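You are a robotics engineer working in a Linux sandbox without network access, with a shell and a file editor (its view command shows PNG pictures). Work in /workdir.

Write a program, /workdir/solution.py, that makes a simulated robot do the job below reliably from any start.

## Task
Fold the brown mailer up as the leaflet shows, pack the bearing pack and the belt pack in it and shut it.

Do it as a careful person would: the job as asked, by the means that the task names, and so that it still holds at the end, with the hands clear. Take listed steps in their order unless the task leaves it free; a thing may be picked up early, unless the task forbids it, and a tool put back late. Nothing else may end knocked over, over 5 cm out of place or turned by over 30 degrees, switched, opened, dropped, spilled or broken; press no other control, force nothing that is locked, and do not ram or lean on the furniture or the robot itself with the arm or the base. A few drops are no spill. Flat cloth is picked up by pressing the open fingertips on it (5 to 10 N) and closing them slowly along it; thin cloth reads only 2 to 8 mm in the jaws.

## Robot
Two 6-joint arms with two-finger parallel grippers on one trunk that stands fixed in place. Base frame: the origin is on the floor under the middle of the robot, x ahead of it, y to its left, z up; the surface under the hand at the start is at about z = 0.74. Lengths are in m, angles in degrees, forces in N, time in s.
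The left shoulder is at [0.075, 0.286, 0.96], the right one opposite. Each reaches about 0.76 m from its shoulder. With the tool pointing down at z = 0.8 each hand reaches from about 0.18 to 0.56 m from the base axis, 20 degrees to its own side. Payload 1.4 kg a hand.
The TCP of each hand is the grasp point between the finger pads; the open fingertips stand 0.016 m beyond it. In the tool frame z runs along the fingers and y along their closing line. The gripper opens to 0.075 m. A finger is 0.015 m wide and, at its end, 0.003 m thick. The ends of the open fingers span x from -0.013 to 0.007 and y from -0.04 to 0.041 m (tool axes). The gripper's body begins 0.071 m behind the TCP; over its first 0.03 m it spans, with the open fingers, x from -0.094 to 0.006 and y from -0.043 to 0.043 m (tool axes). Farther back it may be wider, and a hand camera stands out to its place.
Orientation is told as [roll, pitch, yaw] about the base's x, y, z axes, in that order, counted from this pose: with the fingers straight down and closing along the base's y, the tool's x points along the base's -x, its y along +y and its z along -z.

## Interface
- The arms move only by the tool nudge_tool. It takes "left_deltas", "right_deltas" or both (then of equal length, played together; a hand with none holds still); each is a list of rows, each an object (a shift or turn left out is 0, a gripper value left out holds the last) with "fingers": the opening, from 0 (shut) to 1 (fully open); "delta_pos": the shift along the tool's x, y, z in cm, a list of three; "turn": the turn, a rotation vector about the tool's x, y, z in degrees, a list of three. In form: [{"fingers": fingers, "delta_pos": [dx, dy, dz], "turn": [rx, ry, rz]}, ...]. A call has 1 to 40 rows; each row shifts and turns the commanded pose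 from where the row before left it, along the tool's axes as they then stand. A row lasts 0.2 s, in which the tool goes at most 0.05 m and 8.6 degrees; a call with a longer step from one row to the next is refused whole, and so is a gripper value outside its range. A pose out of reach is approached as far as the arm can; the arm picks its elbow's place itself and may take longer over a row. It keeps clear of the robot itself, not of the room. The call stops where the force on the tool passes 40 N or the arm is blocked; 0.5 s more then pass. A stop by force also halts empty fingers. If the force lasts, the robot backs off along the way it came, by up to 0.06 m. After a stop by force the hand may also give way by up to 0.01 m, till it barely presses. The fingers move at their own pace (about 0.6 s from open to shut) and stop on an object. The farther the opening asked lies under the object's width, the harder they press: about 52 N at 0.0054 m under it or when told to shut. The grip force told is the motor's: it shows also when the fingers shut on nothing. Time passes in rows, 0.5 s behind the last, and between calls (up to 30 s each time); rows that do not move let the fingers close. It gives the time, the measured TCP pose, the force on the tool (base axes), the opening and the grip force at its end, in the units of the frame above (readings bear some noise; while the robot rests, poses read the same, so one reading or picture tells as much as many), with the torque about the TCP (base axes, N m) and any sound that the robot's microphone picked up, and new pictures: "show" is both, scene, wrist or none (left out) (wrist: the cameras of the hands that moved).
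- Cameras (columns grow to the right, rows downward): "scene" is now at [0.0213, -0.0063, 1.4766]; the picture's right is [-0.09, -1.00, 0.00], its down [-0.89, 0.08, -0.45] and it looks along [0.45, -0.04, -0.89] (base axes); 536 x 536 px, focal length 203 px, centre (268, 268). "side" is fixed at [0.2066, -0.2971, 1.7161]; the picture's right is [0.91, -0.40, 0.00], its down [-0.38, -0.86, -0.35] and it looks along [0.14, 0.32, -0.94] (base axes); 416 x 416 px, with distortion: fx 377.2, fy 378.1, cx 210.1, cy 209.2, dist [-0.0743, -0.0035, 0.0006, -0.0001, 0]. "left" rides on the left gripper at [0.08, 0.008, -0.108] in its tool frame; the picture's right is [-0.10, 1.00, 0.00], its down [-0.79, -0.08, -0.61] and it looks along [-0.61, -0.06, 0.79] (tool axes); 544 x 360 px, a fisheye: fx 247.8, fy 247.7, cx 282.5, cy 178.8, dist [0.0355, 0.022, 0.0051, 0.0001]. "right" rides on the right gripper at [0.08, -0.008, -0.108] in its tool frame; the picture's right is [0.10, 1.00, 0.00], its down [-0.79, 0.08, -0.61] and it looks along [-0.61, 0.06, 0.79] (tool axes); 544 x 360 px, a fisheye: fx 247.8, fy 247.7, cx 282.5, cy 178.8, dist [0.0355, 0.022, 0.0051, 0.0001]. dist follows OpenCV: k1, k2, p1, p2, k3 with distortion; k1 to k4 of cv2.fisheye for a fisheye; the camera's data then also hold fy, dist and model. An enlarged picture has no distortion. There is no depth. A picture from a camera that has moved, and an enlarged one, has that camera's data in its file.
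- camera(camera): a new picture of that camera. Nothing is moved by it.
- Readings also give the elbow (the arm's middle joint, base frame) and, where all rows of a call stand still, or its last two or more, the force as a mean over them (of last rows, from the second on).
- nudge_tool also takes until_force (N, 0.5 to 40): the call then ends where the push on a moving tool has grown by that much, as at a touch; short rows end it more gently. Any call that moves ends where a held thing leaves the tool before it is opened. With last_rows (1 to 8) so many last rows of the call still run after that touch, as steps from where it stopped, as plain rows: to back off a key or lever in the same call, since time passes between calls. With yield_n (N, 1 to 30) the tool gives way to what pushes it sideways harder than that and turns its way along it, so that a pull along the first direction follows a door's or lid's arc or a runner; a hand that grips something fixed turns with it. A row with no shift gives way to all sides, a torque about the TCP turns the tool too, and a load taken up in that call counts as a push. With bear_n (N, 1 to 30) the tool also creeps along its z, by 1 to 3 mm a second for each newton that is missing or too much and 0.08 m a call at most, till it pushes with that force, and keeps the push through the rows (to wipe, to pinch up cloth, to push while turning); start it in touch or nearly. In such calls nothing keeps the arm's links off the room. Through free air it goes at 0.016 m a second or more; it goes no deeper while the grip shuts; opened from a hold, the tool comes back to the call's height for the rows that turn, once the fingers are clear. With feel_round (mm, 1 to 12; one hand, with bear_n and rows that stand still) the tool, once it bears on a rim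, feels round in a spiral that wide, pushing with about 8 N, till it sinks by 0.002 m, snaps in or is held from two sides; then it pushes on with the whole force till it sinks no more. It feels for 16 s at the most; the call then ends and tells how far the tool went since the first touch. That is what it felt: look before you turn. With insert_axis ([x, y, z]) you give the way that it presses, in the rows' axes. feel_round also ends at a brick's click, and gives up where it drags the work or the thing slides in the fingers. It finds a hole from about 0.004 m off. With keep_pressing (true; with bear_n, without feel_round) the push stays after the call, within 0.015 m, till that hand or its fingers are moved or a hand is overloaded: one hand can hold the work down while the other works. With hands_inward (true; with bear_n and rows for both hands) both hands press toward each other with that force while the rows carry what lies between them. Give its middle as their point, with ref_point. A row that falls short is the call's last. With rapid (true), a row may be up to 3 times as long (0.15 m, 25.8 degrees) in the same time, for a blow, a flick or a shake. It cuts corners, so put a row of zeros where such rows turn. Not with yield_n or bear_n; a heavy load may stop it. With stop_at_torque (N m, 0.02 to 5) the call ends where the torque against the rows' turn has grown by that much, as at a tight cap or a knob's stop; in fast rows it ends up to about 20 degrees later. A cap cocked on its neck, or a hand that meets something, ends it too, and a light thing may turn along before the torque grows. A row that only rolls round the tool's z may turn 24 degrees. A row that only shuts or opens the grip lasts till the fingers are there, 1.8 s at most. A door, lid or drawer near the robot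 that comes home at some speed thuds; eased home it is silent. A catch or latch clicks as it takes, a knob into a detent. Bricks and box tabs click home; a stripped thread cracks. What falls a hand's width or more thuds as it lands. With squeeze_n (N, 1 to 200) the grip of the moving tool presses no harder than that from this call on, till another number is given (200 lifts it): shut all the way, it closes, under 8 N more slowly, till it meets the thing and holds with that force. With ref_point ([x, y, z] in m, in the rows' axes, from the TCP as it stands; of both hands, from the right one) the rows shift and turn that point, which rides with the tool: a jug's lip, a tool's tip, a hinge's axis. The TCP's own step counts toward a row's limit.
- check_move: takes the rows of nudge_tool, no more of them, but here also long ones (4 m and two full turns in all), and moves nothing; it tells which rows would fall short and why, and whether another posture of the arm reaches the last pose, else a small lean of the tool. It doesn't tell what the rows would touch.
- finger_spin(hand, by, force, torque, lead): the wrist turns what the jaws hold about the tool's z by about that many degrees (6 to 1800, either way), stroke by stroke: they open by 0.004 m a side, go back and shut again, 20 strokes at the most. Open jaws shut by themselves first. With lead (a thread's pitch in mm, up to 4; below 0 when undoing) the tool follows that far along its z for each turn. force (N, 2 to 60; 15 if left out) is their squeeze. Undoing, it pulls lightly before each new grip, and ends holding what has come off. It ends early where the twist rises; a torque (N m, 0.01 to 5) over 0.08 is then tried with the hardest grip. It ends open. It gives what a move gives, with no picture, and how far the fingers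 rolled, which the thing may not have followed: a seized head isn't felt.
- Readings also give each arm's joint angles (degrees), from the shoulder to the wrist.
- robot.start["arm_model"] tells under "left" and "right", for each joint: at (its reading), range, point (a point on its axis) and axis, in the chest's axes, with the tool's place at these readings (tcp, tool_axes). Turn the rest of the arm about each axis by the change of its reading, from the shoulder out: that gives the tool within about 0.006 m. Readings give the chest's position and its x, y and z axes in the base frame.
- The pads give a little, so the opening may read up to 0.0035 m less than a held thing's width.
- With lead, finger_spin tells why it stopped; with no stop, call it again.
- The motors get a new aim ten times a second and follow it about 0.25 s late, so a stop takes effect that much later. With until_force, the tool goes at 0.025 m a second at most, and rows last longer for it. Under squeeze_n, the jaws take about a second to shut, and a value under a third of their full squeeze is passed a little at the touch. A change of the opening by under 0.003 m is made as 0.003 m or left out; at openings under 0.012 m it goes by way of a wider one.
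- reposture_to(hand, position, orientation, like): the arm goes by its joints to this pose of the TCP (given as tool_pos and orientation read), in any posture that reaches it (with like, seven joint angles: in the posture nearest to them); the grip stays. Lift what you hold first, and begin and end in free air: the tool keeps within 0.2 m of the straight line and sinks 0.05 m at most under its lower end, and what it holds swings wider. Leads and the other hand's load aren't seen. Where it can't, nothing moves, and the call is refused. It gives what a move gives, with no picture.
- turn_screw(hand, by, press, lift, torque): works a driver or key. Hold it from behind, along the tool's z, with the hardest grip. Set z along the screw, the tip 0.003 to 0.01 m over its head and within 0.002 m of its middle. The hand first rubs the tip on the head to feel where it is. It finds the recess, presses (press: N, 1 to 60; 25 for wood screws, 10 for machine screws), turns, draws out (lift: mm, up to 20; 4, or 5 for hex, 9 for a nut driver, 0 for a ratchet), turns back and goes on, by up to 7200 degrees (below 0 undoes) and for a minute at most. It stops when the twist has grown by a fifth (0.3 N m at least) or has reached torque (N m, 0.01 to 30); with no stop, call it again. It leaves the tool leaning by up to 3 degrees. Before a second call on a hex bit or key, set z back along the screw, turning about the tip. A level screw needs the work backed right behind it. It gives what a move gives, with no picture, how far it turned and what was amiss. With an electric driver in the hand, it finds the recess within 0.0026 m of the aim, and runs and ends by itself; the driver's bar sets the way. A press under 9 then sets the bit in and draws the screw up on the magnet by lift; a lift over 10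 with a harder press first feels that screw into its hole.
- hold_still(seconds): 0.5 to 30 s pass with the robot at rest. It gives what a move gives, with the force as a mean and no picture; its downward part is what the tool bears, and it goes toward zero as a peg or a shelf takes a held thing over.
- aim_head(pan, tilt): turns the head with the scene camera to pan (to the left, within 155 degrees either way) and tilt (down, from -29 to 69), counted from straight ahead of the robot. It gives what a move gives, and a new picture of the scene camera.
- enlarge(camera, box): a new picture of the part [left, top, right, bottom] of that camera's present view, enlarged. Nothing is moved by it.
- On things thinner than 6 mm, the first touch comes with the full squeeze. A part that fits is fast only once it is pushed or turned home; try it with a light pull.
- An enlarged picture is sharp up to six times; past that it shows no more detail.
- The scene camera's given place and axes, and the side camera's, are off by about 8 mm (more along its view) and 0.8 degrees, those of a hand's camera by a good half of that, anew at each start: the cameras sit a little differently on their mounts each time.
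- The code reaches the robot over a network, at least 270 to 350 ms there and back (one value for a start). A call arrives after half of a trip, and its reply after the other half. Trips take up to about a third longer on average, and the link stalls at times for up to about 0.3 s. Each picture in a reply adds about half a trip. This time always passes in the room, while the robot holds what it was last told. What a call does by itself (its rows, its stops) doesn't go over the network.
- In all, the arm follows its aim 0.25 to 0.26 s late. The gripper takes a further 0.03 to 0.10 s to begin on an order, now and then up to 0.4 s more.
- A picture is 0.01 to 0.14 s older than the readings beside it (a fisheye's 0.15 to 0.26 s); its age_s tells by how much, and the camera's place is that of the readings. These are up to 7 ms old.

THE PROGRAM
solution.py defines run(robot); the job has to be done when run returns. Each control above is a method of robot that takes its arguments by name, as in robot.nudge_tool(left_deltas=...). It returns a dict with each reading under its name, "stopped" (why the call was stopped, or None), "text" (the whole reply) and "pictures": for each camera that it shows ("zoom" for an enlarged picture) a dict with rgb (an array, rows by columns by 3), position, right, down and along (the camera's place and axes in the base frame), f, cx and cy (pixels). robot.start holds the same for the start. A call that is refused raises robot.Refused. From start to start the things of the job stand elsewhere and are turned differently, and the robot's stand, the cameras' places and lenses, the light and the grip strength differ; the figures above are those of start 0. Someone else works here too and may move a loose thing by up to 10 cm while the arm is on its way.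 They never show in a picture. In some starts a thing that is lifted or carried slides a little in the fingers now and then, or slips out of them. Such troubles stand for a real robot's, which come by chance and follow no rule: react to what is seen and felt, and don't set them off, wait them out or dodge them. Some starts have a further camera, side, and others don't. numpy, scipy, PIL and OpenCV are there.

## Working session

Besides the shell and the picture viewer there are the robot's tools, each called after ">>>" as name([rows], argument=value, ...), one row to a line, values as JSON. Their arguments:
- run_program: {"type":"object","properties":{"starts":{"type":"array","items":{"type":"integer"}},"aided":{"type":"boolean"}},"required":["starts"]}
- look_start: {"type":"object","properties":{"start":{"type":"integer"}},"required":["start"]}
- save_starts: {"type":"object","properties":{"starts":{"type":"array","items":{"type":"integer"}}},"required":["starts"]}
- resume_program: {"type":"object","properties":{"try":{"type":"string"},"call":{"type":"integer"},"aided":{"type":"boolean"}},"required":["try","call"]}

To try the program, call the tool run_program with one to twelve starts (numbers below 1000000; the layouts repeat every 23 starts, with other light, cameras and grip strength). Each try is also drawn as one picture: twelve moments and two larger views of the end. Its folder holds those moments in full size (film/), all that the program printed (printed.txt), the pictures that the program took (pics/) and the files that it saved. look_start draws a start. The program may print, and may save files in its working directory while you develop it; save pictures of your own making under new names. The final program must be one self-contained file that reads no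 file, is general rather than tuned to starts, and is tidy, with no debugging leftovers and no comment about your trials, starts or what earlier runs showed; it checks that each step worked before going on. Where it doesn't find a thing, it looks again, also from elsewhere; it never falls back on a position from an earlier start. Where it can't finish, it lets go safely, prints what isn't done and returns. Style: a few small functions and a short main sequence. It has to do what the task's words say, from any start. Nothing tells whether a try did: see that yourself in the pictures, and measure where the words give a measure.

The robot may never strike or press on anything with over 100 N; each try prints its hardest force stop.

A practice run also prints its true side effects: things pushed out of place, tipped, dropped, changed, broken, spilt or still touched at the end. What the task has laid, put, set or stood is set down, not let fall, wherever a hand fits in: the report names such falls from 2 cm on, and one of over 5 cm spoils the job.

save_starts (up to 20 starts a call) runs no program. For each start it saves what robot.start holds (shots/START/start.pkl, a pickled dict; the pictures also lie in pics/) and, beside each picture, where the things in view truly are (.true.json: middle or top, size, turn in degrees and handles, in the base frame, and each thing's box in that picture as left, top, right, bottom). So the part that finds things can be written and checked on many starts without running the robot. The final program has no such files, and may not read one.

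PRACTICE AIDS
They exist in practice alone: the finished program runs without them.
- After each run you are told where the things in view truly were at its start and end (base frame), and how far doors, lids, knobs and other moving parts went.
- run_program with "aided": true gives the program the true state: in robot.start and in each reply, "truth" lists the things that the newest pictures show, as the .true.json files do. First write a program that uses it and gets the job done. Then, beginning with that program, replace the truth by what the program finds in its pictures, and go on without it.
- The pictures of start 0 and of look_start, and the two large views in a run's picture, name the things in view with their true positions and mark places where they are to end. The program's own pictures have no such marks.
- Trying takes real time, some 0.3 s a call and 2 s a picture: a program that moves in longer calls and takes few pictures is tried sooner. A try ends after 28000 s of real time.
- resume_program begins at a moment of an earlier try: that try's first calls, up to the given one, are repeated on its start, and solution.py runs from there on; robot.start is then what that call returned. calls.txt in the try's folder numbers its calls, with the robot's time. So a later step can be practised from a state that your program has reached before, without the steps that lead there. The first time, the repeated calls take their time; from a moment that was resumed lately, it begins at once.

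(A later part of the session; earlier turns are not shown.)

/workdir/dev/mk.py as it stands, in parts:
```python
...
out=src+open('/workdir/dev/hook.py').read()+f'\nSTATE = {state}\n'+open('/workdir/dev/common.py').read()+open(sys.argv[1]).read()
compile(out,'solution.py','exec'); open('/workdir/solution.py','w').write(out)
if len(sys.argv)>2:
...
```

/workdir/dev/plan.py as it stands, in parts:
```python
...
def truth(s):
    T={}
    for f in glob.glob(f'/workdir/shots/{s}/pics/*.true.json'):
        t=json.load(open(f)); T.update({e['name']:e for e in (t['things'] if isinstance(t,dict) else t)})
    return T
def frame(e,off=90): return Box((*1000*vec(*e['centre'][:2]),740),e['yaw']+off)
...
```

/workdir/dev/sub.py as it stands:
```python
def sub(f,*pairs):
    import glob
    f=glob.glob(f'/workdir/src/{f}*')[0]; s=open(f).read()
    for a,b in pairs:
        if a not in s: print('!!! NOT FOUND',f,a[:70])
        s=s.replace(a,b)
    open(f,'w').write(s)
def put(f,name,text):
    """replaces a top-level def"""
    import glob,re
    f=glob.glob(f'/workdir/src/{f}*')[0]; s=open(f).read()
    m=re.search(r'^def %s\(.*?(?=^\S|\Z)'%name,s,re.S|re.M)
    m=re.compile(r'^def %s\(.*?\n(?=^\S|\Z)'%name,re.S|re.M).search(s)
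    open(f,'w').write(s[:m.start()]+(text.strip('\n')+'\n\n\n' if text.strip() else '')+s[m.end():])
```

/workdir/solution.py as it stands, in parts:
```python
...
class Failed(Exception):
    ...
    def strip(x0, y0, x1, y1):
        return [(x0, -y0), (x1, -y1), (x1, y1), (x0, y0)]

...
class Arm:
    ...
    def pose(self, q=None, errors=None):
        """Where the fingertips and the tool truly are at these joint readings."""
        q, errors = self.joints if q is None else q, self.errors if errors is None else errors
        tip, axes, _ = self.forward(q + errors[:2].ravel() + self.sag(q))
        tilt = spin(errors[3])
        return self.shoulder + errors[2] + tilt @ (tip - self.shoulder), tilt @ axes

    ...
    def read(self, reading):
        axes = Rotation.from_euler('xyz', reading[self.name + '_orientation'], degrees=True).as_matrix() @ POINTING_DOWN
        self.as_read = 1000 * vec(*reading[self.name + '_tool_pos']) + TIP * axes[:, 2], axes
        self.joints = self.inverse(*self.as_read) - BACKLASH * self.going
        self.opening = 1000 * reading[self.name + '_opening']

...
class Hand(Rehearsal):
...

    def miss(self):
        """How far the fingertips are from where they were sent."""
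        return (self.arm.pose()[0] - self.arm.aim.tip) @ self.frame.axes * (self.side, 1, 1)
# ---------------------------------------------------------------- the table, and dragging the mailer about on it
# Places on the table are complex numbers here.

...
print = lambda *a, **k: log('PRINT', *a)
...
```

```bash
cd /workdir && cat src/60_fold.py src/62_sides.py src/70_packs.py
```

```text
# ---------------------------------------------------------------- folding

HOLD = 15


def swung(hinge, outward, radius, angle, offset=0):
    """A point of a panel that lay along `outward` from its hinge and has risen by the angle, `offset` off its inner face."""
    return hinge + radius * (cos(angle) * outward + sin(angle) * Z) + offset * (cos(angle) * Z - sin(angle) * outward)


def with_pad(point, axes, outward, force=NO_FORCE, grip=OPEN):
    """The way that puts the pad of the open hand's outer finger at a point."""
    return Way(point - grip / 2 * axes[:, 1] * np.sign(axes[:, 1] @ outward), axes, force, grip)


def lift_edge(hand, hinge, outward, radius, axes, top):
    """Catches a flat panel's edge on a finger pad and leads it up along its arc.  The pad keeps pressing toward the hinge."""
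    def on_edge(angle, push, lift):
        return with_pad(swung(hinge, outward, radius, angle), axes, outward, swung(0, outward, -push, angle, lift), 40)

    hand.press(with_pad(hinge + (radius + 9) * outward, axes, outward, grip=40).tip, axes, 3, 40)
    hand.move(*[on_edge(0, push, lift) for push, lift in ((1.5, -3), (3, -3), (4.5, -3), (5, -2), (5, -1), (5, 0))],
              *[on_edge(angle, 5, min(0.9, angle / 14)) for angle in np.r_[1:14:2, 15:top + 1:3]],
              on_edge(0.8 * top, 0, 0), on_edge(0.6 * top, 0, 0), on_edge(0.5 * top, -1, 0))


def crease_lid(hand, holder):
    """Bends the lid up a little by the tuck flap's edge, so that a finger fits under it."""
    holder.press(vec(0, 88, 5), tool(90, 28, -26), HOLD, SHUT)
    lift_edge(hand, vec(10, 110.5, 1.5), Y, 154, tool(90, 18, 8), 42)
    hand.leave(45)
    holder.leave()


def under_tuck(angle, out=0):
    return with_pad(swung(vec(50 + out, 52.5, 1.5), Y, 186, angle), spin(max(angle - 20, 0) / 2 * X) @ tool(0, 20, 65), X)


def raise_back_wall(hand, holder):
    holder.press(vec(0, 10, 5), tool(90, 35), HOLD, 60)
    hand.fly(under_tuck(12, 70))
    hand.move(under_tuck(2.5, 50), under_tuck(2.5))
    hand.move(*[under_tuck(angle) for angle in (*range(8, 87, 6), *range(80, 31, -6))], under_tuck(32, 70))
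    hand.park()
    holder.leave()


BEFORE_FRONT_WALL = [Way(vec(20, -124, height), tool(90, 35, -22), grip=SHUT) for height in (90, 14)]


def behind_front_wall(angle, force=0, radius=44):
    return Way(swung(vec(20, -52.5, 1.5), -Y, radius, angle, np.interp(angle, (20, 60), (-8, -4))),
               tool(90, 35, np.interp(angle, (25, 90), (-42, -34))), swung(0, -Y, 0, angle, force), SHUT)


def lift_front_wall(hand, holder):
    """Rocks the blank onto its half raised back wall, gets a finger under the front wall and bends it up."""
    def straddling(rock, force):
        return Way(vec(25, 52.5, 3) + spin(rock * X) @ vec(0, -12, 7), spin((10 + rock) * X) @ tool(90, 25), -force * Z, OPEN)

    hand.fly(*BEFORE_FRONT_WALL)
    holder.press(*straddling(0, 0)[:2], 2, OPEN)
    holder.move(straddling(-22, 2))
    hand.move(behind_front_wall(22, 0, 39), behind_front_wall(26, 2, 39), pace=15)
    holder.move(straddling(0, 4), straddling(5, 8), straddling(5, HOLD))
    hand.move(*[behind_front_wall(angle, 3.8, 39) for angle in range(28, 79, 5)],
              *[behind_front_wall(angle) for angle in (65, 55, 45, 35, 25)], *BEFORE_FRONT_WALL[::-1])
    hand.park()
    holder.leave()


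def fold_front_wall(hand, holder):
    start, over = np.clip(hand.fold('front') - 10, 25, 70), 162
    holder.press(vec(-14, 30, 5), tool(90, 35), HOLD, SHUT)
    hand.fly(*BEFORE_FRONT_WALL)
    hand.move(behind_front_wall(start),
              *[behind_front_wall(angle, np.interp(angle, (start, start + 20, 135, over), (0, 3, 4.5, 11))) for angle in np.linspace(start, over, 22)])
    hand.move(*[behind_front_wall(angle) for angle in np.linspace(over, 70, 7)])
    hand.leave()
    holder.leave(110)


def behind_lid(angle, out=0, force=0):
    """The shut fingers behind the lid, sliding down onto the back wall as that comes over."""
    reach, gap = np.interp(angle, (80, 120, 131), (172, 100, 38)), np.interp(angle, (30, 100), (16, 5))
    crease = swung(vec(55 + out, 52.5, 1.5), Y, min(reach, 58), angle)
    return Way(swung(crease, Y, max(reach - 58, 0), angle + 18 * (reach > 58), -gap),
               tool(0, np.interp(angle, (10, 60, 120), (30, 15, 5)), np.interp(angle, (130, 150), (45, 22))),
               swung(0, Y, -min(force / 3, 0.4 + force / 5) * (angle > 80), angle, force), SHUT)


def behind_back_wall(angle, out=0):
    return Way(swung(vec(55 + out, 52.5, 1.5 + out / 3), Y, 42, angle, -6),
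               tool(0, np.interp(angle, (100, 140), (-9, 5)) + out / 6, np.interp(angle, (130, 150), (45, 22))), grip=SHUT)


def fold_back_wall(hand, holder):
    """The fingers weave on their way down the lid, so that their friction does not buckle it."""
    def pushing_at(angle, out=0):
        return behind_lid(angle, out, np.interp(angle, (20, 50, 80, 120, 132, 158), (0, 0.9, 1, 2.2, 4, 20)))

    holder.press(vec(165, 0, 5), tool(90, 38), HOLD, 60)
    hand.fly(behind_lid(10, 110))
    hand.move(*map(pushing_at, range(10, 81, 7)))
    hand.move(*[pushing_at(angle, (12, -4)[i % 2]) for i, angle in enumerate((87, 94, 101, 108, 114, 120, 123, 126, 129))], pace=10)
    hand.move(*map(pushing_at, range(132, 145, 3)))
    with suppress(Failed):      # the wall may block the arm at the very end
        hand.move(*map(pushing_at, (147, 151, 155, 159, 159, 159)))
    hand.move(*[behind_back_wall(angle) for angle in np.linspace(158, 55, 14)], behind_back_wall(55, 110))
    hand.park()
    holder.leave()


def on_front_wall(shift=(0, 0, 0), grip=None, force=0):
    return Way(vec(38, -53, 34.5) + shift, tool(90, 38, 1), -force * Z, grip)


ABOVE_FRONT_WALL = on_front_wall((14, 0, 74), 62)


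def hold_front_wall(holder, force=10, shift=0 * Z):
    holder.fly(ABOVE_FRONT_WALL)
    holder.pinch(on_front_wall(shift - 3 * Y), on_front_wall(shift))
    holder.move(on_front_wall(shift, force=force))


def release_front_wall(holder, shift=0 * Z):
    holder.move(on_front_wall(shift), on_front_wall(shift, 62), on_front_wall(shift), ABOVE_FRONT_WALL)
    holder.park()


def push_ear(hand, end, start, over, reach, axes_at):
    """Sweeps the shut fingers round the hinge of the front (-1) or the back (+1) ear."""
    def behind(angle, radius=reach, out=0, force=0):
        wall = 85 if end < 0 else 80
        up, inward = swung(0, end * Y, 1, wall), swung(0, end * Y, 0, wall, 1)
        along, push = cos(angle) * X + sin(angle) * inward, cos(angle) * inward - sin(angle) * X
        return Way(vec(85 + out, end * 52.5, 1.5 + out / 3) + 22 * up + radius * along - 4 * push, axes_at(angle), force * push, SHUT)

    rest = 0.6 * over - 25
    hand.fly(behind(start, 52, 75))
    hand.move(behind(start, 52, 30), behind(start, 52),
              *[behind(angle, force=np.interp(angle, (10, 70, 130, 168), (0, 1.4, 1.6, 2.4))) for angle in np.linspace(start + 10, over, 18)])
    hand.move(*[behind(angle) for angle in np.linspace(over, rest, 7)], behind(rest, out=75))


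def lid_lean(hand):
    """How far the lid leans forward from upright."""
    return hand.fold('back') + hand.fold('lid') - 90


def stand_lid_up(hand):
    """The back wall sags at the least jolt, and a lid that leans forward is in the hands' way.
    Both are set right by pinching the lid and its wing from the side."""
    def astride(x, grip, pull=0, down=0, wall=96, lean=-9):
        return Way(swung(vec(x, 52.5 - 56 * sin(lean), 57), Y, 58, wall), spin(-9 * X) @ tool(90, 48), vec(0, -pull, -down), grip)

    now = {'wall': np.clip(hand.fold('back'), 70, 90), 'lean': np.clip(lid_lean(hand), -20, 15)}
    hand.fly(astride(160, OPEN, **now))
    hand.pinch(astride(54, OPEN, **now))
    hand.move(astride(54, SHUT, 0, 4, **now), astride(54, SHUT, 3, 7), astride(54, SHUT, 3, 7), astride(54, SHUT, 0.7, 3), pace=10)
    hand.move(astride(54, 58, 0.7, 2.6), astride(54, 58), astride(170, 58))
    hand.assume({'back': 87, 'lid': -2})


def fold_ears(hand, holder):
    """The ears are folded far over, so that they rest square: one that sticks out is lifted by the side flap, and its wall with it."""
    hold_front_wall(holder, 13)
    hand.look('back', 'lid')
    if hand.fold('lid') > 3 or hand.fold('back') < 68:
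        stand_lid_up(hand)
    slipped_off_before = hand.fold('back ear') != 0
    push_ear(hand, 1, -72, 100, 25 if slipped_off_before else 31, lambda angle: tool(0, np.interp(angle, (-20, 80), (0, 32)), 45))
    push_ear(hand, 1, 15, 166, 33, lambda angle: tool(90, np.interp(angle, (60, 130), (36, 27)), -32))
    push_ear(hand, -1, -65, 150, 33, lambda angle: tool(90, 35, np.interp(angle, (100, 140), (-15, -3))))
    hand.park()
    release_front_wall(holder)


def pushing(point, out, grip=SHUT, force=NO_FORCE):
    """The pad that lies toward the box's middle at a point."""
    return with_pad(point, tool(0, np.interp(point[0], (130, 185), (35, 15)), out), -X, force, grip)


def under_side_flap(angle, force=0):
    return pushing(swung(vec(88.2, -18, 1.5), X, np.interp(angle, (40, 90), (96, 84)), angle, -3), np.interp(angle, (40, 90), (45, 25)), SHUT, swung(0, X, 0, angle, force))


def over_side_flap(angle):
    return pushing(swung(vec(88, -18, 60), X, np.interp(angle, (90, 180), (26, 46)), angle, -3), np.interp(angle, (90, 150), (25, 12)),
                   np.interp(angle, (90, 135), (SHUT, OPEN)), swung(0, X, 0, angle, np.interp(angle, (90, 110), (1.5, 3))))


ABOVE_SIDE_FLAP = pushing(vec(225, -18, 115), 45)
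SIDE_FLAP = 'outer', 'rim', 'inner'
DOWN_THE_INNER_WALL = pushing(vec(45, -17, 44), 10, 58, -2 * Z), pushing(vec(48, -15, 38), 8, 48, -Z), pushing(vec(54, -13, 30), 5, 39)


def lift_side_flap(hand, holder):
    """The holder lifts the mailer, so that a finger gets under the flap and can bend it up."""
    hold_front_wall(holder, 0)
    hand.look()
    hand.fly(pushing(vec(245, -20, 40), 45))
    holder.move(on_front_wall(32 * Z))
    hand.move(pushing(vec(228, -20, 7), 45), pushing(vec(188, -20, 7), 45), under_side_flap(15))
    holder.move(*[on_front_wall(force=force) for force in (0, 0, 10)], pace=12)
    hand.move(*[under_side_flap(angle, 1) for angle in range(20, 81, 10)], *[under_side_flap(angle) for angle in range(70, 19, -10)],
              pushing(vec(245, -20, 40), 45), ABOVE_SIDE_FLAP)
    hand.park()
    release_front_wall(holder)


def pinch_side_wall(hand):
    """Holds the rolled wall ever more tightly and strokes it down, till its tabs click.  The hand has just room between the front wall and the lid."""
    def astride(height, grip, force=NO_FORCE):
        return Way(vec(min(90 - grip / 2, 85), np.interp(height, (20, 36, 70), (-7, -12, -22)), height), tool(0, 35), force, grip)

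    hand.move(astride(29, 30))
    for grip, force in ((12, 4), (10, 6), (8, 8)):
        hand.move(astride(35, 22), astride(36, 22), astride(36, grip), astride(36, grip, X))
        hand.move(astride(33, grip, vec(1.5, 0, -3)), astride(22, grip, vec(1.5, 0, -force)), astride(22, grip, vec(1.5, 0, -force)), pace=5)
        hand.move(astride(22, 15, -3 * Z), astride(22, 15), astride(22, 26))
        if hand.heard('click'):
            break
    hand.move(astride(30, 36), astride(70, 36), astride(100, 36))


def roll_flat_flap(hand):
    hand.move(pushing(vec(225, -18, 20), 45), under_side_flap(10),
              *[under_side_flap(angle, np.interp(angle, (20, 70), (0, 1))) for angle in range(20, 81, 10)],
              *[over_side_flap(angle) for angle in range(90, 196, 7)], *DOWN_THE_INNER_WALL, braced=True)


def roll_curled_flap(hand, holder=None):
    """A flap that has sprung back: one finger raises the outer wall and keeps it up,
    while the other presses the rim level and strokes the inner wall down."""
    def behind(angle, radius=47, out=45, grip=OPEN, push=0, down=0):
        return with_pad(swung(vec(88.2, -8 - radius / 5, 1.5), X, radius, angle, -2), tool(0, np.interp(out, (45, 58), (35, 17)), out), X,
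                        swung(0, X, 0, angle, push) - down * Z, grip)

    hand.move(behind(30, 90), *[behind(angle, push=(angle - 30) / 40) for angle in range(30, 91, 10)], behind(90, 47, 58, 60, 2), braced=True)
    hand.move(behind(90, 47, 58, 34, 2), *[behind(90, 28, 58, 34, 2 + down / 8, down) for down in (0, 20, 20, 0)], behind(90, 47, 45, 34, 2), pace=10, braced=True)
    hand.move(behind(90, 45, 25, 34, 2, 1), behind(90, 34, 15, 34, 0.5, 3), behind(90, 24, 5, 31, 0, 2), pace=10, braced=True)


def roll_side_wall(hand, holder):
    """Leads the side flap up and over the ears, and pinches it together.  The tabs cannot go home while the back wall
    leans out, which the flap may bring about when it is first rolled; so it may take a second go."""
    hold_front_wall(holder)
    hand.fly(ABOVE_SIDE_FLAP)
    hand.look('back', 'lid', *SIDE_FLAP)
    for _ in range(2):
        if not hand.frame.is_settled('back') or lid_lean(hand) > 3:
            stand_lid_up(hand)
            hand.fly(ABOVE_SIDE_FLAP)
        if not hand.heard('click'):
            (roll_curled_flap if hand.fold('rim') + hand.fold('inner') > 50 else roll_flat_flap)(hand)
            pinch_side_wall(hand)
        if hand.heard('click'):
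            hand.assume(LATCHED)
            break
        hand.fly(ABOVE_SIDE_FLAP)
        hand.look('back', 'lid', *SIDE_FLAP)
    hand.park()
    release_front_wall(holder)


# ---------------------------------------------------------------- the packs
# A pack is gripped across its width, with the hand leaning along its length.

LEANS, PACKING_LEAN = (0, 18, 33, 40), 33


def over_pack(lean, height, grip=None):
    return Way(vec(0, 0, height), tool(90, lean), grip=grip)


def reach_down(lean):
    return lambda hand, helper=None: hand.move(over_pack(lean, 70, OPEN), over_pack(lean, 8))


def grasp_comfort(cell, side, lean, frames):
    """The hand's comfort over some places of a pack.  It is less where the hand leans toward the mailer."""
    camera = flat(frames.origin + side * (100 + 1.5 * lean) * frames.axes[..., 0])
    apart = abs(camera - flat(cell.box.origin)) if cell.box.folds.get('back', 0) > 45 else np.inf
    return np.minimum(comfort(cell, Method(reach_down(lean), side), frames), np.maximum((apart - 150) / 3, ENOUGH - 1))


def grasp_frame(cell, name, side, lean):
    """The pack's frame, turned end for end if that suits the hand better, and the hand's comfort there."""
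    frames = [cell.packs[name].changed((0, 0, turn)) for turn in (0, 180)]
    comforts = grasp_comfort(cell, side, lean, stacked(frames))
    return frames[comforts.argmax()], comforts.max()


def find_packs(cell, views, names):
    """Notes where those of the named packs lie that the views show.  Tells whether they showed all."""
    found = {name: sight_pack(views, PACKS[name], cell.box.origin[2]) for name in names}
    for name in filter(found.get, names):
        if name not in cell.packs:
            cell.table.clear(flat(found[name].origin), 65)
        cell.packs[name] = found[name]
    return all(found.values())


def look_for_pack(cell, name):
    """Looks where a pack lay last, then from the parked hands, then all over the table."""
    def views():
        if name in cell.packs:
            yield cell.look(cell.packs[name].origin, 200)
        yield from map(cell.look_from_hand, SIDES)
        yield from (cell.look(vec(420, y, cell.box.origin[2]), 300) for y in (0, -350, 350))
        for place in (cell.table.edge + 60 + 1j * (cell.table.end + np.arange(150, 900, 180))) * cell.table.inward:
            arm = min(cell.arms.values(), key=lambda arm: abs(place - flat(arm.shoulder)))
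            way = reaching(arm, raised(place, 950))._replace(grip=OPEN)
            if arm.margin(way) > 2:
                cell.fly({arm.side: [way]})
                yield cell.look_from_hand(arm.side)
                cell.park(arm.side)

    if not any(find_packs(cell, [view], [name]) for view in views()):
        raise Failed(f'the {name} was not found')
    cell.park(*SIDES)


def check_hold(hand, name):
    if abs(hand.arm.opening - PACKS[name].width) > 7:
        raise Failed(f'the {name} is not in the hand')


def pick_up(cell, name, side, lean):
    """Goes over the pack till the hand's camera shows it right below, and lifts it."""
    def is_seen_from(height):
        hand.fly(over_pack(lean, height, OPEN))
        return find_packs(cell, [cell.look_from_hand(side)], [name])

    for _ in range(4):
        hand = Hand(cell, side, grasp_frame(cell, name, side, lean)[0])
        if not is_seen_from(70) and not is_seen_from(115):
            raise Failed(f'the {name} is not where it was')
        if np.linalg.norm(cell.packs[name].origin - hand.frame.origin) < 25:
            break
    hand = Hand(cell, side, grasp_frame(cell, name, side, lean)[0])
    hand.move(over_pack(lean, 35), over_pack(lean, 20), over_pack(lean, 3), over_pack(lean, 3), pace=12)
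    hand.move(over_pack(lean, 3, SHUT), over_pack(lean, 3))
    check_hold(hand, name)
    hand.move(over_pack(lean, 38))


def set_down(hand, name, lean, height):
    """Carries the held pack over the origin of the hand's frame, at a height, and lowers it there."""
    hand.move(over_pack(lean, height), pace=35)
    check_hold(hand, name)
    hand.move(over_pack(lean, 15), over_pack(lean, 2), over_pack(lean, 2), pace=12)
    hand.move(over_pack(lean, 2, PACKS[name].width + 12), over_pack(lean, 2))
    hand.move(over_pack(lean, max(height, 70)))
    hand.park()
    hand.cell.packs[name] = hand.frame


def put_aside(cell, name, route, least=-1000):
    """Moves a pack to a free spot as far as need be from the mailer's route, and turns it handily for packing."""
    places = flat(GRID[::5, ::5]).ravel()
    others = [abs(places - flat(pack.origin)) - 50 for other, pack in cell.packs.items() if other != name]
    places = places[(np.min([cell.table.room(places), *others], 0) > 50) & (cell.table.depth(places) > 45)]
    places, turns = (part.ravel() for part in np.meshgrid(places, np.exp(1j * np.radians([-70, -35, 0, 35, 70]))))
    worth = np.minimum(abs(places[:, None] - route).min(1), 335) - 0.1 * abs(places - flat(cell.packs[name].origin))
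    plans = []
    for side in SIDES:
        frames = frames_at(cell, places, side * turns * (flat(cell.arms[side].shoulder) - places))
        for_packing = grasp_comfort(cell, side, PACKING_LEAN, frames)
        for lean in LEANS:
            ease = np.minimum(np.minimum(for_packing, grasp_comfort(cell, side, lean, frames)), grasp_frame(cell, name, side, lean)[1])
            scores = np.where(ease > ENOUGH + 1, worth + 4 * np.minimum(ease, 10) - lean / 2, -np.inf)
            plans.append((scores.max(), side, lean, frame_of(frames, scores.argmax())))
    score, side, lean, spot = max(plans, key=lambda plan: plan[0])
    if score > least:
        pick_up(cell, name, side, lean)
        hand = Hand(cell, side, spot)
        hand.fly(over_pack(lean, 38))
        set_down(hand, name, lean, 38)


def make_room(cell, jobs):
    """Puts aside the packs that lie where the flat blank has to go."""
    trial, route, jobs = copy.copy(cell), [centre_and_turn(cell.box)[0]], [job for job in jobs if job.methods]
    trial.packs = {}
    while jobs:
        goal, count = best_place(trial, jobs)
        route.append(centre_and_turn(goal)[0])
        trial.box, jobs = goal.changed(folds={name: fold for job in jobs[:count] for name, fold in job.folds.items()}), jobs[count:]
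    for name, pack in list(cell.packs.items()):
        apart = abs(flat(pack.origin) - np.array(route)).min()
        if apart < 295:
            bring_to_hand(cell, name)
            put_aside(cell, name, np.array(route), apart + 20)
    return True


def reach_berths(hand, helper):
    hand.move(*[Way(vec(x, 0, height), tool(0, PACKING_LEAN), grip=60) for x in (-30, 30) for height in (5, 85)])


def is_packed(cell, name):
    """Whether a pack's colour is seen inside the mailer, or its label where it was laid."""
    view, pack = cell.look(cell.box.origin, 150), PACKS[name]
    points = vec(*[(x, y, CARD + PACK_HEIGHT) for x in range(-76, 77, 2) for y in range(-48, 49, 2)])
    colours = view.sample(view.project(cell.box.point(points)))
    was_laid = name in cell.packs and np.linalg.norm(cell.packs[name].origin - cell.box.origin) < 60
    seen = pack.is_its_colour(*colours) | is_pale(view, *colours) & (abs(points[:, 0] - pack.berth) < 15) & was_laid
    return 4 * seen.sum() > 0.15 * pack.length * pack.width


def draw_pack(hand, helper=None):
    hand.press(PACK_HEIGHT * Z, tool(90, 33), 4, SHUT)
    hand.move(*[Way(vec(x, 0, PACK_HEIGHT), tool(90, 33), vec(1.5, 0, -4)) for x in (10, 80)], pace=12)
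    hand.leave(50)


def draw_nearer(cell, name):
    """Draws a pack toward the open table in front of an arm, with a fingertip."""
    place, turns, plans = flat(cell.packs[name].origin), np.exp(1j * np.radians(np.arange(0, 360, 15))), []
    ends = place + 75 * turns
    free = (cell.table.room(ends) > 35) & (cell.table.depth(ends) > 35) & (abs(ends[:, None] - flat(cell.box.edges()[0])).min(1) > 35)
    for arm in cell.arms.values():
        frames = frames_at(cell, np.full(len(turns), place), arm.side * turns)
        costs = abs(abs(ends - flat(arm.shoulder)) - 380) - np.minimum(cell.table.from_end(ends), 170)
        costs = np.where(free & (comfort(cell, Method(draw_pack, arm.side), frames) > 1), costs, np.inf)
        plans.append((costs.min(), arm.side, frame_of(frames, costs.argmin())))
    cost, side, frame = min(plans, key=lambda plan: plan[0])
    if cost < np.inf:
        draw_pack(Hand(cell, side, frame))


def bring_to_hand(cell, name):
    """Finds a pack, and draws it nearer for as long as no hand can grip it well."""
    look_for_pack(cell, name)
    for _ in range(3):
        if max(grasp_frame(cell, name, side, lean)[1] for side in SIDES for lean in LEANS) < ENOUGH + 2:
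            draw_nearer(cell, name)
            look_for_pack(cell, name)


def make_handy(cell, name):
    """Shifts a pack if it cannot be gripped for packing where it lies, and returns the hand that is to pack it."""
    def best_hand():
        return max((grasp_frame(cell, name, side, PACKING_LEAN)[1], side) for side in SIDES)

    bring_to_hand(cell, name)
    if best_hand()[0] < ENOUGH:
        put_aside(cell, name, flat(cell.box.origin[None]))
    if best_hand()[0] < 0:
        raise Failed(f'the {name} is out of reach')
    return best_hand()[1]


def stow(cell, jobs):
    """Fetches a pack and lays it in the mailer, carrying it low and round the lid.  Tells whether it lies there."""
    name = jobs[0].name
    if not is_packed(cell, name):
        side = make_handy(cell, name)
        bring_within_reach(cell, [jobs[0]._replace(methods=[Method(reach_berths, side)]), *jobs[1:]])
        pick_up(cell, name, side, PACKING_LEAN)
        x, y, _ = cell.box.local(cell.packs[name].origin)
        round_lid = ([(np.sign(x) * 250, 60, 38)] if y > 60 else []) + [(np.sign(x) * 190, -10, 38)]
        ways = [placed(cell.box, side, Way(vec(*point) * (side, 1, 1), tool(0, PACKING_LEAN))) for point in round_lid]
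        cell.fly({side: [way for way in ways if cell.arms[side].margin(way) > 2] or [cell.parking(side)]})
        cell.track()
        cell.move(side, cell.arms[side].aim._replace(tip=cell.arms[side].aim.tip * (1, 1, 0) + (cell.box.origin[2] + 85) * Z))
        set_down(Hand(cell, side, Box(cell.box.point((PACKS[name].berth, 0, CARD)), cell.box.heading - 90 * side)), name, PACKING_LEAN, 82)
        cell.track()
        if not is_packed(cell, name):
            return False
    cell.packs.pop(name, None)
    return True
```

```bash
cd /workdir && cat src/*.py > solution.py && python3 - <<'EOF'
import ast,re
s=open('/workdir/solution.py').read()
t=ast.parse(s)
names=set()
for n in ast.walk(t):
    if isinstance(n,(ast.FunctionDef,ast.ClassDef)): names.add(n.name)
for n in t.body:
    if isinstance(n,ast.Assign):
        for x in ast.walk(n.targets[0]):
            if isinstance(x,ast.Name): names.add(x.id)
    if isinstance(n,(ast.Import,ast.ImportFrom)):
        for a in n.names: names.add(a.asname or a.name)
print([n for n in names if len(re.findall(r'\b'+n+r'\b',s))<2])
print(len(s.splitlines()), max(map(len,s.splitlines())), re.findall(r'.*\bopen\(.*|.*truth.*',s))
print(repr(s[-200:]))
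import importlib.util
sp=importlib.util.spec_from_file_location('s','/workdir/solution.py'); m=importlib.util.module_from_spec(sp); sp.loader.exec_module(m); print('ok')
EOF
cp -r src src_098
```

```text
['run', 'miss']
1878 172 []
'The mailer is folded, packed and shut.\')\n    except (Failed, robot.Refused) as trouble:\n        cell.withdraw()\n        print(f\'Stopped: {trouble}.  Not done: {"; ".join(job.name for job in jobs)}.\')\n'
ok
```

```bash
cd /workdir && grep -n "miss" dev/*.py | head -5; python3 - <<'EOF'
exec(open('/workdir/dev/sub.py').read())
sub('40',('''
    def miss(self):
        """How far the fingertips are from where they were sent."""
        return (self.arm.pose()[0] - self.arm.aim.tip) @ self.frame.axes * (self.side, 1, 1)
''',''))
EOF
cat src/*.py > solution.py; grep -n -A6 "def heard" solution.py | tail -9; python3 -c "import solution"; rm -rf src_098; cp -r src src_098; df -h /workdir | tail -1
```

```text
dev/packeval.py:12:r=np.array(rows); print(len(r),'miss',np.isnan(r[:,0]).sum(),np.nanmean(r[:,0]),np.nanmean(abs(r[:,1])))
811-    def fold(self, kind):
--
869:    def heard(self, sound):
870-        """Whether a sound was heard since this hand began its work."""
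871-        return any(sound in text for text in self.cell.sounds[self.sounds_before:])
872-# ---------------------------------------------------------------- the table, and dragging the mailer about on it
873-# Places on the table are complex numbers here.
874-
875-def flat(points):
/dev/vda        252G  5.4G   76G   7% /
```

```bash
cd /workdir && python3 - <<'EOF'
import glob
fs=sorted(glob.glob('src/*.py'))
for f in fs:
    s=open(f).read().strip('\n')+'\n'
    open(f,'w').write(s+('\n\n' if f!=fs[-1] else ''))
EOF
cat src/*.py > solution.py; grep -n -B3 "^# -----" solution.py | cut -c1-90 | head -60; python3 -c "import solution"; rm -rf src_098; cp -r src src_098
```

```text
59-    return (angle + 180) % 360 - 180
60-
61-
62:# ---------------------------------------------------------------- the mailer
--
182-        return nearest
183-
184-
185:# ---------------------------------------------------------------- the arms
--
349-        self.friction += 0.3 * np.clip(behind * self.going - self.lag(self.joints), -0
350-
351-
352:# ---------------------------------------------------------------- pictures
--
632-    return errors[None], placed[id(boxes[-1])]
633-
634-
635:# ---------------------------------------------------------------- the robot
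--
871-        return any(sound in text for text in self.cell.sounds[self.sounds_before:])
872-
873-
874:# ---------------------------------------------------------------- the table, and drag
--
1005-    cell.track()
1006-
1007-
1008:# ---------------------------------------------------------------- choosing where to 
--
1124-    return best_method(cell, jobs[0].methods)[0]
1125-
1126-
1127:# ---------------------------------------------------------------- getting ready
--
1193-    return all([calibrate(cell, side) for side in SIDES])
1194-
1195-
1196:# ---------------------------------------------------------------- folding
--
1460-    release_front_wall(holder)
1461-
1462-
1463:# ---------------------------------------------------------------- the lid
--
1591-    return abs(light[4:] - light[:-4]).max() < 0.07
1592-
1593-
1594:# ---------------------------------------------------------------- the packs
--
1801-    return True
1802-
1803-
1804:# ---------------------------------------------------------------- the job
```

>>> run_program(starts=[120,121,122,128])

```text
start 120: the program ran to its end; ended at 810 s after 325 calls; force stops 0; side effects: none; picture: runs/098_start120/film.png
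truly, at the start (base frame, m): brown mailer middle [0.385, -0.031, 0.741], turned -153.0 degrees; bearing pack middle [0.26, 0.203, 0.748], turned 159.0 degrees; brown mailer inside top [0.386, -0.034, 0.743], turned -153.0 degrees; belt pack middle [0.399, -0.426, 0.748], turned 91.0 degrees; brown mailer right front ear middle [0.252, -0.008, 0.741], turned to -0.0 degrees (shut 90.0, open 0.0); brown mailer front wall middle [0.348, 0.042, 0.741], turned to 0.0 degrees (shut 90.0, open 0.0); brown mailer right outer wall middle [0.28, -0.084, 0.741], turned to -0.0 degrees (shut 90.0, open 0.0); brown mailer right wall top middle [0.251, -0.099, 0.741], turned to 0.0 degrees (shut 90.0, open 0.0); brown mailer left front ear middle [0.445, 0.09, 0.741], turned to -0.0 degrees (shut 90.0, open 0.0); brown mailer right inner wall middle [0.223, -0.113, 0.741], turned to 0.0 degrees (shut 90.0, open 0.0); brown mailer right back ear middle [0.325, -0.151, 0.741], turned to 0.0 degrees (shut 90.0, open 0.0); brown mailer right lid wing middle [0.371, -0.219, 0.741], turned to 0.0 degrees (shut 90.0, open 0.0); brown mailer left outer wall middle [0.489, 0.023, 0.741], turned to -0.0 degrees (shut 90.0, open 0.0); brown mailer back wall middle [0.422, -0.103, 0.741], turned to -0.0 degrees (shut 90.0, open 0.0); brown mailer lid middle [0.458, -0.175, 0.741], turned to -0.0 degrees (shut 90.0, open 0.0); brown mailer left wall top middle [0.518, 0.037, 0.741], turned to 0.0 degrees (shut 90.0, open 0.0)
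truly, at the end (base frame, m): brown mailer middle [0.408, 0.052, 0.741], turned -86.0 degrees; bearing pack middle [0.234, 0.282, 0.748], turned 122.0 degrees; brown mailer inside top [0.412, 0.052, 0.743], turned -86.0 degrees; belt pack middle [0.408, 0.026, 0.751], turned -175.0 degrees; silicone sock middle [0.273, 0.448, 0.75], turned -90.0 degrees; brown mailer left wall top middle [0.402, 0.137, 0.8], turned to 82.6 degrees (shut 90.0, open 0.0); brown mailer left front ear middle [0.373, 0.135, 0.769], turned to 89.5 degrees (shut 90.0, open 0.0); brown mailer left lid wing middle [0.456, 0.154, 0.851], turned to -0.5 degrees (shut 90.0, open 0.0); brown mailer left outer wall middle [0.402, 0.14, 0.771], turned to 89.6 degrees (shut 90.0, open 0.0); brown mailer left inner wall middle [0.403, 0.133, 0.772], turned to 96.6 degrees (shut 90.0, open 0.0); brown mailer left back ear middle [0.432, 0.139, 0.769], turned to 89.5 degrees (shut 90.0, open 0.0); brown mailer front wall middle [0.356, 0.049, 0.77], turned to 90.8 degrees (shut 90.0, open 0.0); brown mailer tuck flap middle [0.464, 0.056, 0.927], turned to 1.0 degrees (shut 90.0, open 0.0); scrap tray middle [0.513, 0.318, 0.751], turned -90.0 degrees; brown mailer lid middle [0.462, 0.056, 0.85], turned to -1.1 degrees (shut 90.0, open 0.0); brown mailer right front ear middle [0.385, -0.035, 0.769], turned to 89.5 degrees (shut 90.0, open 0.0)
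truly, parts that move: brown mailer right front ear turns from 90 (shut) to 0 (open) degrees: -0 at the start, -25.9 to 166.3 on the way, 89.5 at the end; brown mailer front wall turns from 90 (shut) to 0 (open) degrees: 0 at the start, 0 to 147 on the way, 90.8 at the end; brown mailer right outer wall turns from 90 (shut) to 0 (open) degrees: -0 at the start, -0.1 to 90 on the way, 89.6 at the end; brown mailer right wall top turns from 90 (shut) to 0 (open) degrees: 0 at the start, -0.1 to 98 on the way, 80.4 at the end; brown mailer left front ear turns from 90 (shut) to 0 (open) degrees: -0 at the start, -25.9 to 165.9 on the way, 89.5 at the end; brown mailer right inner wall turns from 90 (shut) to 0 (open) degrees: 0 at the start, 0 to 110.4 on the way, 98.8 at the end; brown mailer right back ear turns from 90 (shut) to 0 (open) degrees: 0 at the start, -31.2 to 168.3 on the way, 89.5 at the end; brown mailer right lid wing turns from 90 (shut) to 0 (open) degrees: 0 at the start, 0 to 0.3 on the way, -0 at the end
bearing pack: the left hand cannot reach its work
bearing pack: the bearing pack is out of reach
bearing pack: the bearing pack is out of reach
bearing pack: the bearing pack is out of reach
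Stopped: it did not work in four attempts.  Not done: bearing pack; fold the tuck flap; fold the wings; shut the lid.

start 121: the program ran to its end; ended at 1020 s after 366 calls; force stops 0; side effects: none; picture: runs/098_start121/film.png
truly, at the start (base frame, m): brown mailer middle [0.454, -0.144, 0.741], turned -96.0 degrees; bearing pack middle [0.413, 0.298, 0.748], turned -4.0 degrees; brown mailer inside top [0.458, -0.144, 0.743], turned -96.0 degrees; belt pack middle [0.5, -0.41, 0.748], turned 45.0 degrees; brown mailer right inner wall middle [0.434, -0.324, 0.741], turned to 0.0 degrees (shut 90.0, open 0.0); brown mailer right front ear middle [0.362, -0.242, 0.741], turned to -0.0 degrees (shut 90.0, open 0.0); brown mailer right wall top middle [0.437, -0.293, 0.741], turned to 0.0 degrees (shut 90.0, open 0.0); brown mailer right outer wall middle [0.441, -0.26, 0.741], turned to -0.0 degrees (shut 90.0, open 0.0); brown mailer left front ear middle [0.386, -0.027, 0.741], turned to -0.0 degrees (shut 90.0, open 0.0); brown mailer left inner wall middle [0.474, 0.037, 0.741], turned to 0.0 degrees (shut 90.0, open 0.0); brown mailer left wall top middle [0.471, 0.005, 0.741], turned to 0.0 degrees (shut 90.0, open 0.0); brown mailer right back ear middle [0.522, -0.26, 0.741], turned to 0.0 degrees (shut 90.0, open 0.0); brown mailer left outer wall middle [0.467, -0.027, 0.741], turned to -0.0 degrees (shut 90.0, open 0.0); brown mailer front wall middle [0.373, -0.135, 0.741], turned to 0.0 degrees (shut 90.0, open 0.0); brown mailer back wall middle [0.535, -0.153, 0.741], turned to -0.0 degrees (shut 90.0, open 0.0); brown mailer right lid wing middle [0.604, -0.259, 0.741], turned to 0.0 degrees (shut 90.0, open 0.0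)
truly, at the end (base frame, m): brown mailer middle [0.423, -0.041, 0.741], turned -88.0 degrees; bearing pack middle [0.433, -0.011, 0.751], turned 1.0 degrees; brown mailer inside top [0.427, -0.041, 0.743], turned -88.0 degrees; belt pack middle [0.423, -0.072, 0.751], turned 2.0 degrees; silicone sock middle [0.373, 0.448, 0.75], turned -90.0 degrees; brown mailer right front ear middle [0.397, -0.128, 0.769], turned to 89.5 degrees (shut 90.0, open 0.0); brown mailer right wall top middle [0.426, -0.126, 0.8], turned to 80.4 degrees (shut 90.0, open 0.0); brown mailer right outer wall middle [0.427, -0.13, 0.771], turned to 89.6 degrees (shut 90.0, open 0.0); brown mailer right inner wall middle [0.426, -0.123, 0.772], turned to 98.8 degrees (shut 90.0, open 0.0); brown mailer right lid wing middle [0.427, -0.113, 0.777], turned to 103.3 degrees (shut 90.0, open 0.0); brown mailer right back ear middle [0.455, -0.125, 0.769], turned to 89.5 degrees (shut 90.0, open 0.0); brown mailer front wall middle [0.37, -0.044, 0.77], turned to 89.2 degrees (shut 90.0, open 0.0); brown mailer tuck flap middle [0.373, -0.043, 0.769], turned to 88.2 degrees (shut 90.0, open 0.0); brown mailer left wall top middle [0.419, 0.044, 0.8], turned to 82.2 degrees (shut 90.0, open 0.0); brown mailer left front ear middle [0.39, 0.042, 0.769], turned to 89.5 degrees (shut 90.0, open 0.0); brown mailer lid middle [0.423, -0.041, 0.797], turned to 91.4 degrees (shut 90.0, open 0.0)
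truly, parts that move: brown mailer right inner wall turns from 90 (shut) to 0 (open) degrees: 0 at the start, 0 to 113.6 on the way, 98.8 at the end; brown mailer right front ear turns from 90 (shut) to 0 (open) degrees: -0 at the start, -29.5 to 165.2 on the way, 89.5 at the end; brown mailer right wall top turns from 90 (shut) to 0 (open) degrees: 0 at the start, 0 to 98 on the way, 80.4 at the end; brown mailer right outer wall turns from 90 (shut) to 0 (open) degrees: -0 at the start, -0.1 to 90.3 on the way, 89.6 at the end; brown mailer left front ear turns from 90 (shut) to 0 (open) degrees: -0 at the start, -29.5 to 166.7 on the way, 89.5 at the end; brown mailer left inner wall turns from 90 (shut) to 0 (open) degrees: 0 at the start, 0 to 109.3 on the way, 97 at the end; brown mailer left wall top turns from 90 (shut) to 0 (open) degrees: 0 at the start, -0.6 to 98.4 on the way, 82.2 at the end; brown mailer right back ear turns from 90 (shut) to 0 (open) degrees: 0 at the start, -32.2 to 171 on the way, 89.5 at the end
The mailer is folded, packed and shut.

start 122: the program ran to its end; ended at 1083 s after 382 calls; force stops 0; side effects: none; picture: runs/098_start122/film.png
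truly, at the start (base frame, m): brown mailer middle [0.447, -0.163, 0.741], turned 14.0 degrees; bearing pack middle [0.36, 0.166, 0.748], turned -154.0 degrees; brown mailer inside top [0.446, -0.159, 0.743], turned 14.0 degrees; belt pack middle [0.377, -0.353, 0.748], turned 61.0 degrees; brown mailer left wall top middle [0.302, -0.2, 0.741], turned to 0.0 degrees (shut 90.0, open 0.0); brown mailer left outer wall middle [0.333, -0.192, 0.741], turned to -0.0 degrees (shut 90.0, open 0.0); brown mailer left front ear middle [0.362, -0.267, 0.741], turned to -0.0 degrees (shut 90.0, open 0.0); brown mailer left inner wall middle [0.271, -0.207, 0.741], turned to 0.0 degrees (shut 90.0, open 0.0); brown mailer left back ear middle [0.323, -0.112, 0.741], turned to 0.0 degrees (shut 90.0, open 0.0); brown mailer left lid wing middle [0.312, -0.03, 0.741], turned to 0.0 degrees (shut 90.0, open 0.0); brown mailer front wall middle [0.467, -0.242, 0.741], turned to 0.0 degrees (shut 90.0, open 0.0); brown mailer tuck flap middle [0.389, 0.067, 0.741], turned to -0.0 degrees (shut 90.0, open 0.0); brown mailer back wall middle [0.427, -0.084, 0.741], turned to -0.0 degrees (shut 90.0, open 0.0); brown mailer lid middle [0.408, -0.006, 0.741], turned to -0.0 degrees (shut 90.0, open 0.0); brown mailer right front ear middle [0.571, -0.214, 0.741], turned to -0.0 degrees (shut 90.0, open 0.0); brown mailer right lid wing middle [0.503, 0.018, 0.741], turned to 0.0 degrees (shut 90.0, open 0.0)
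truly, at the end (base frame, m): brown mailer middle [0.422, -0.06, 0.741], turned -89.0 degrees; bearing pack middle [0.424, -0.027, 0.751], turned -179.0 degrees; silicone sock middle [0.323, 0.448, 0.75], turned -90.0 degrees; brown mailer right front ear middle [0.394, -0.146, 0.769], turned to 89.5 degrees (shut 90.0, open 0.0); brown mailer right wall top middle [0.424, -0.145, 0.8], turned to 82.7 degrees (shut 90.0, open 0.0); brown mailer right outer wall middle [0.424, -0.148, 0.771], turned to 89.6 degrees (shut 90.0, open 0.0); brown mailer right inner wall middle [0.424, -0.141, 0.772], turned to 96.5 degrees (shut 90.0, open 0.0); brown mailer right lid wing middle [0.425, -0.132, 0.777], turned to 103.3 degrees (shut 90.0, open 0.0); brown mailer right back ear middle [0.453, -0.144, 0.769], turned to 89.5 degrees (shut 90.0, open 0.0); brown mailer front wall middle [0.369, -0.061, 0.77], turned to 89.2 degrees (shut 90.0, open 0.0); brown mailer tuck flap middle [0.372, -0.061, 0.769], turned to 88.2 degrees (shut 90.0, open 0.0); brown mailer lid middle [0.422, -0.06, 0.797], turned to 91.4 degrees (shut 90.0, open 0.0); brown mailer left front ear middle [0.39, 0.025, 0.769], turned to 89.5 degrees (shut 90.0, open 0.0); brown mailer left wall top middle [0.42, 0.025, 0.8], turned to 82.9 degrees (shut 90.0, open 0.0); brown mailer left outer wall middle [0.42, 0.029, 0.771], turned to 89.6 degrees (shut 90.0, open 0.0); brown mailer left inner wall middle [0.42, 0.022, 0.772], turned to 96.4 degrees (shut 90.0, open 0.0)
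truly, parts that move: brown mailer left wall top turns from 90 (shut) to 0 (open) degrees: 0 at the start, -0.7 to 98.2 on the way, 82.9 at the end; brown mailer left outer wall turns from 90 (shut) to 0 (open) degrees: -0 at the start, -0.1 to 90 on the way, 89.6 at the end; brown mailer left front ear turns from 90 (shut) to 0 (open) degrees: -0 at the start, -28.6 to 165.7 on the way, 89.5 at the end; brown mailer left inner wall turns from 90 (shut) to 0 (open) degrees: 0 at the start, 0 to 106.7 on the way, 96.4 at the end; brown mailer left back ear turns from 90 (shut) to 0 (open) degrees: 0 at the start, -31.9 to 155.6 on the way, 89.5 at the end; brown mailer left lid wing turns from 90 (shut) to 0 (open) degrees: 0 at the start, 0 to 172 on the way, 103.3 at the end; brown mailer front wall turns from 90 (shut) to 0 (open) degrees: 0 at the start, 0 to 148.1 on the way, 89.2 at the end; brown mailer tuck flap turns from 90 (shut) to 0 (open) degrees: -0 at the start, -0.7 to 103.2 on the way, 88.2 at the end
The mailer is folded, packed and shut.

start 128: the program ran to its end; ended at 1325 s after 491 calls; force stops 0; side effects: none; picture: runs/098_start128/film.png
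truly, at the start (base frame, m): brown mailer middle [0.376, -0.375, 0.741], turned -149.0 degrees; bearing pack middle [0.556, -0.075, 0.748], turned -106.0 degrees; brown mailer inside top [0.378, -0.378, 0.743], turned -149.0 degrees; belt pack middle [0.141, -0.555, 0.748], turned -167.0 degrees; brown mailer right front ear middle [0.243, -0.362, 0.741], turned to -0.0 degrees (shut 90.0, open 0.0); brown mailer front wall middle [0.335, -0.305, 0.741], turned to 0.0 degrees (shut 90.0, open 0.0); brown mailer right outer wall middle [0.275, -0.435, 0.741], turned to -0.0 degrees (shut 90.0, open 0.0); brown mailer right wall top middle [0.248, -0.452, 0.741], turned to 0.0 degrees (shut 90.0, open 0.0); brown mailer right inner wall middle [0.22, -0.468, 0.741], turned to 0.0 degrees (shut 90.0, open 0.0); brown mailer left front ear middle [0.428, -0.251, 0.741], turned to -0.0 degrees (shut 90.0, open 0.0); brown mailer right back ear middle [0.325, -0.499, 0.741], turned to 0.0 degrees (shut 90.0, open 0.0); brown mailer back wall middle [0.418, -0.445, 0.741], turned to -0.0 degrees (shut 90.0, open 0.0); brown mailer left outer wall middle [0.477, -0.315, 0.741], turned to -0.0 degrees (shut 90.0, open 0.0); brown mailer left wall top middle [0.505, -0.298, 0.741], turned to 0.0 degrees (shut 90.0, open 0.0); brown mailer left back ear middle [0.51, -0.388, 0.741], turned to 0.0 degrees (shut 90.0, open 0.0); brown mailer right lid wing middle [0.375, -0.564, 0.741], turned to 0.0 degrees (shut 90.0, open 0.0)
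truly, at the end (base frame, m): brown mailer middle [0.416, -0.146, 0.741], turned -90.0 degrees; bearing pack middle [0.411, -0.115, 0.751], turned 179.0 degrees; brown mailer inside top [0.42, -0.146, 0.743], turned -90.0 degrees; belt pack middle [0.41, -0.173, 0.751], turned -1.0 degrees; brown mailer right front ear middle [0.385, -0.231, 0.769], turned to 89.5 degrees (shut 90.0, open 0.0); brown mailer right wall top middle [0.415, -0.231, 0.8], turned to 81.1 degrees (shut 90.0, open 0.0); brown mailer right outer wall middle [0.415, -0.234, 0.771], turned to 89.6 degrees (shut 90.0, open 0.0); brown mailer right inner wall middle [0.415, -0.227, 0.772], turned to 98.1 degrees (shut 90.0, open 0.0); brown mailer right lid wing middle [0.416, -0.218, 0.777], turned to 103.3 degrees (shut 90.0, open 0.0); brown mailer front wall middle [0.363, -0.145, 0.77], turned to 89.2 degrees (shut 90.0, open 0.0); brown mailer tuck flap middle [0.366, -0.145, 0.769], turned to 88.2 degrees (shut 90.0, open 0.0); brown mailer lid middle [0.416, -0.146, 0.797], turned to 91.4 degrees (shut 90.0, open 0.0); brown mailer right back ear middle [0.444, -0.231, 0.769], turned to 89.5 degrees (shut 90.0, open 0.0); brown mailer back wall middle [0.467, -0.146, 0.771], turned to 91.2 degrees (shut 90.0, open 0.0); brown mailer left front ear middle [0.386, -0.06, 0.769], turned to 89.5 degrees (shut 90.0, open 0.0); brown mailer left wall top middle [0.416, -0.06, 0.8], turned to 81.7 degrees (shut 90.0, open 0.0)
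truly, parts that move: brown mailer right front ear turns from 90 (shut) to 0 (open) degrees: -0 at the start, -26.6 to 164.4 on the way, 89.5 at the end; brown mailer front wall turns from 90 (shut) to 0 (open) degrees: 0 at the start, 0 to 147.2 on the way, 89.2 at the end; brown mailer right outer wall turns from 90 (shut) to 0 (open) degrees: -0 at the start, -0.1 to 90.4 on the way, 89.6 at the end; brown mailer right wall top turns from 90 (shut) to 0 (open) degrees: 0 at the start, 0 to 97.9 on the way, 81.1 at the end; brown mailer right inner wall turns from 90 (shut) to 0 (open) degrees: 0 at the start, 0 to 111.3 on the way, 98.1 at the end; brown mailer left front ear turns from 90 (shut) to 0 (open) degrees: -0 at the start, -26.6 to 163.9 on the way, 89.5 at the end; brown mailer right back ear turns from 90 (shut) to 0 (open) degrees: 0 at the start, -32 to 166.6 on the way, 89.5 at the end; brown mailer back wall turns from 90 (shut) to 0 (open) degrees: -0 at the start, -1.6 to 150.7 on the way, 91.2 at the end
crease the lid: a move was cut short: stopped in row 10 (left hand): the arm was blocked (hand on something outside); the commanded pose is now the measured one
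bearing pack: the bearing pack was not found
bearing pack: the bearing pack was not found
bearing pack: the bearing pack was not found
The mailer is folded, packed and shut.
```

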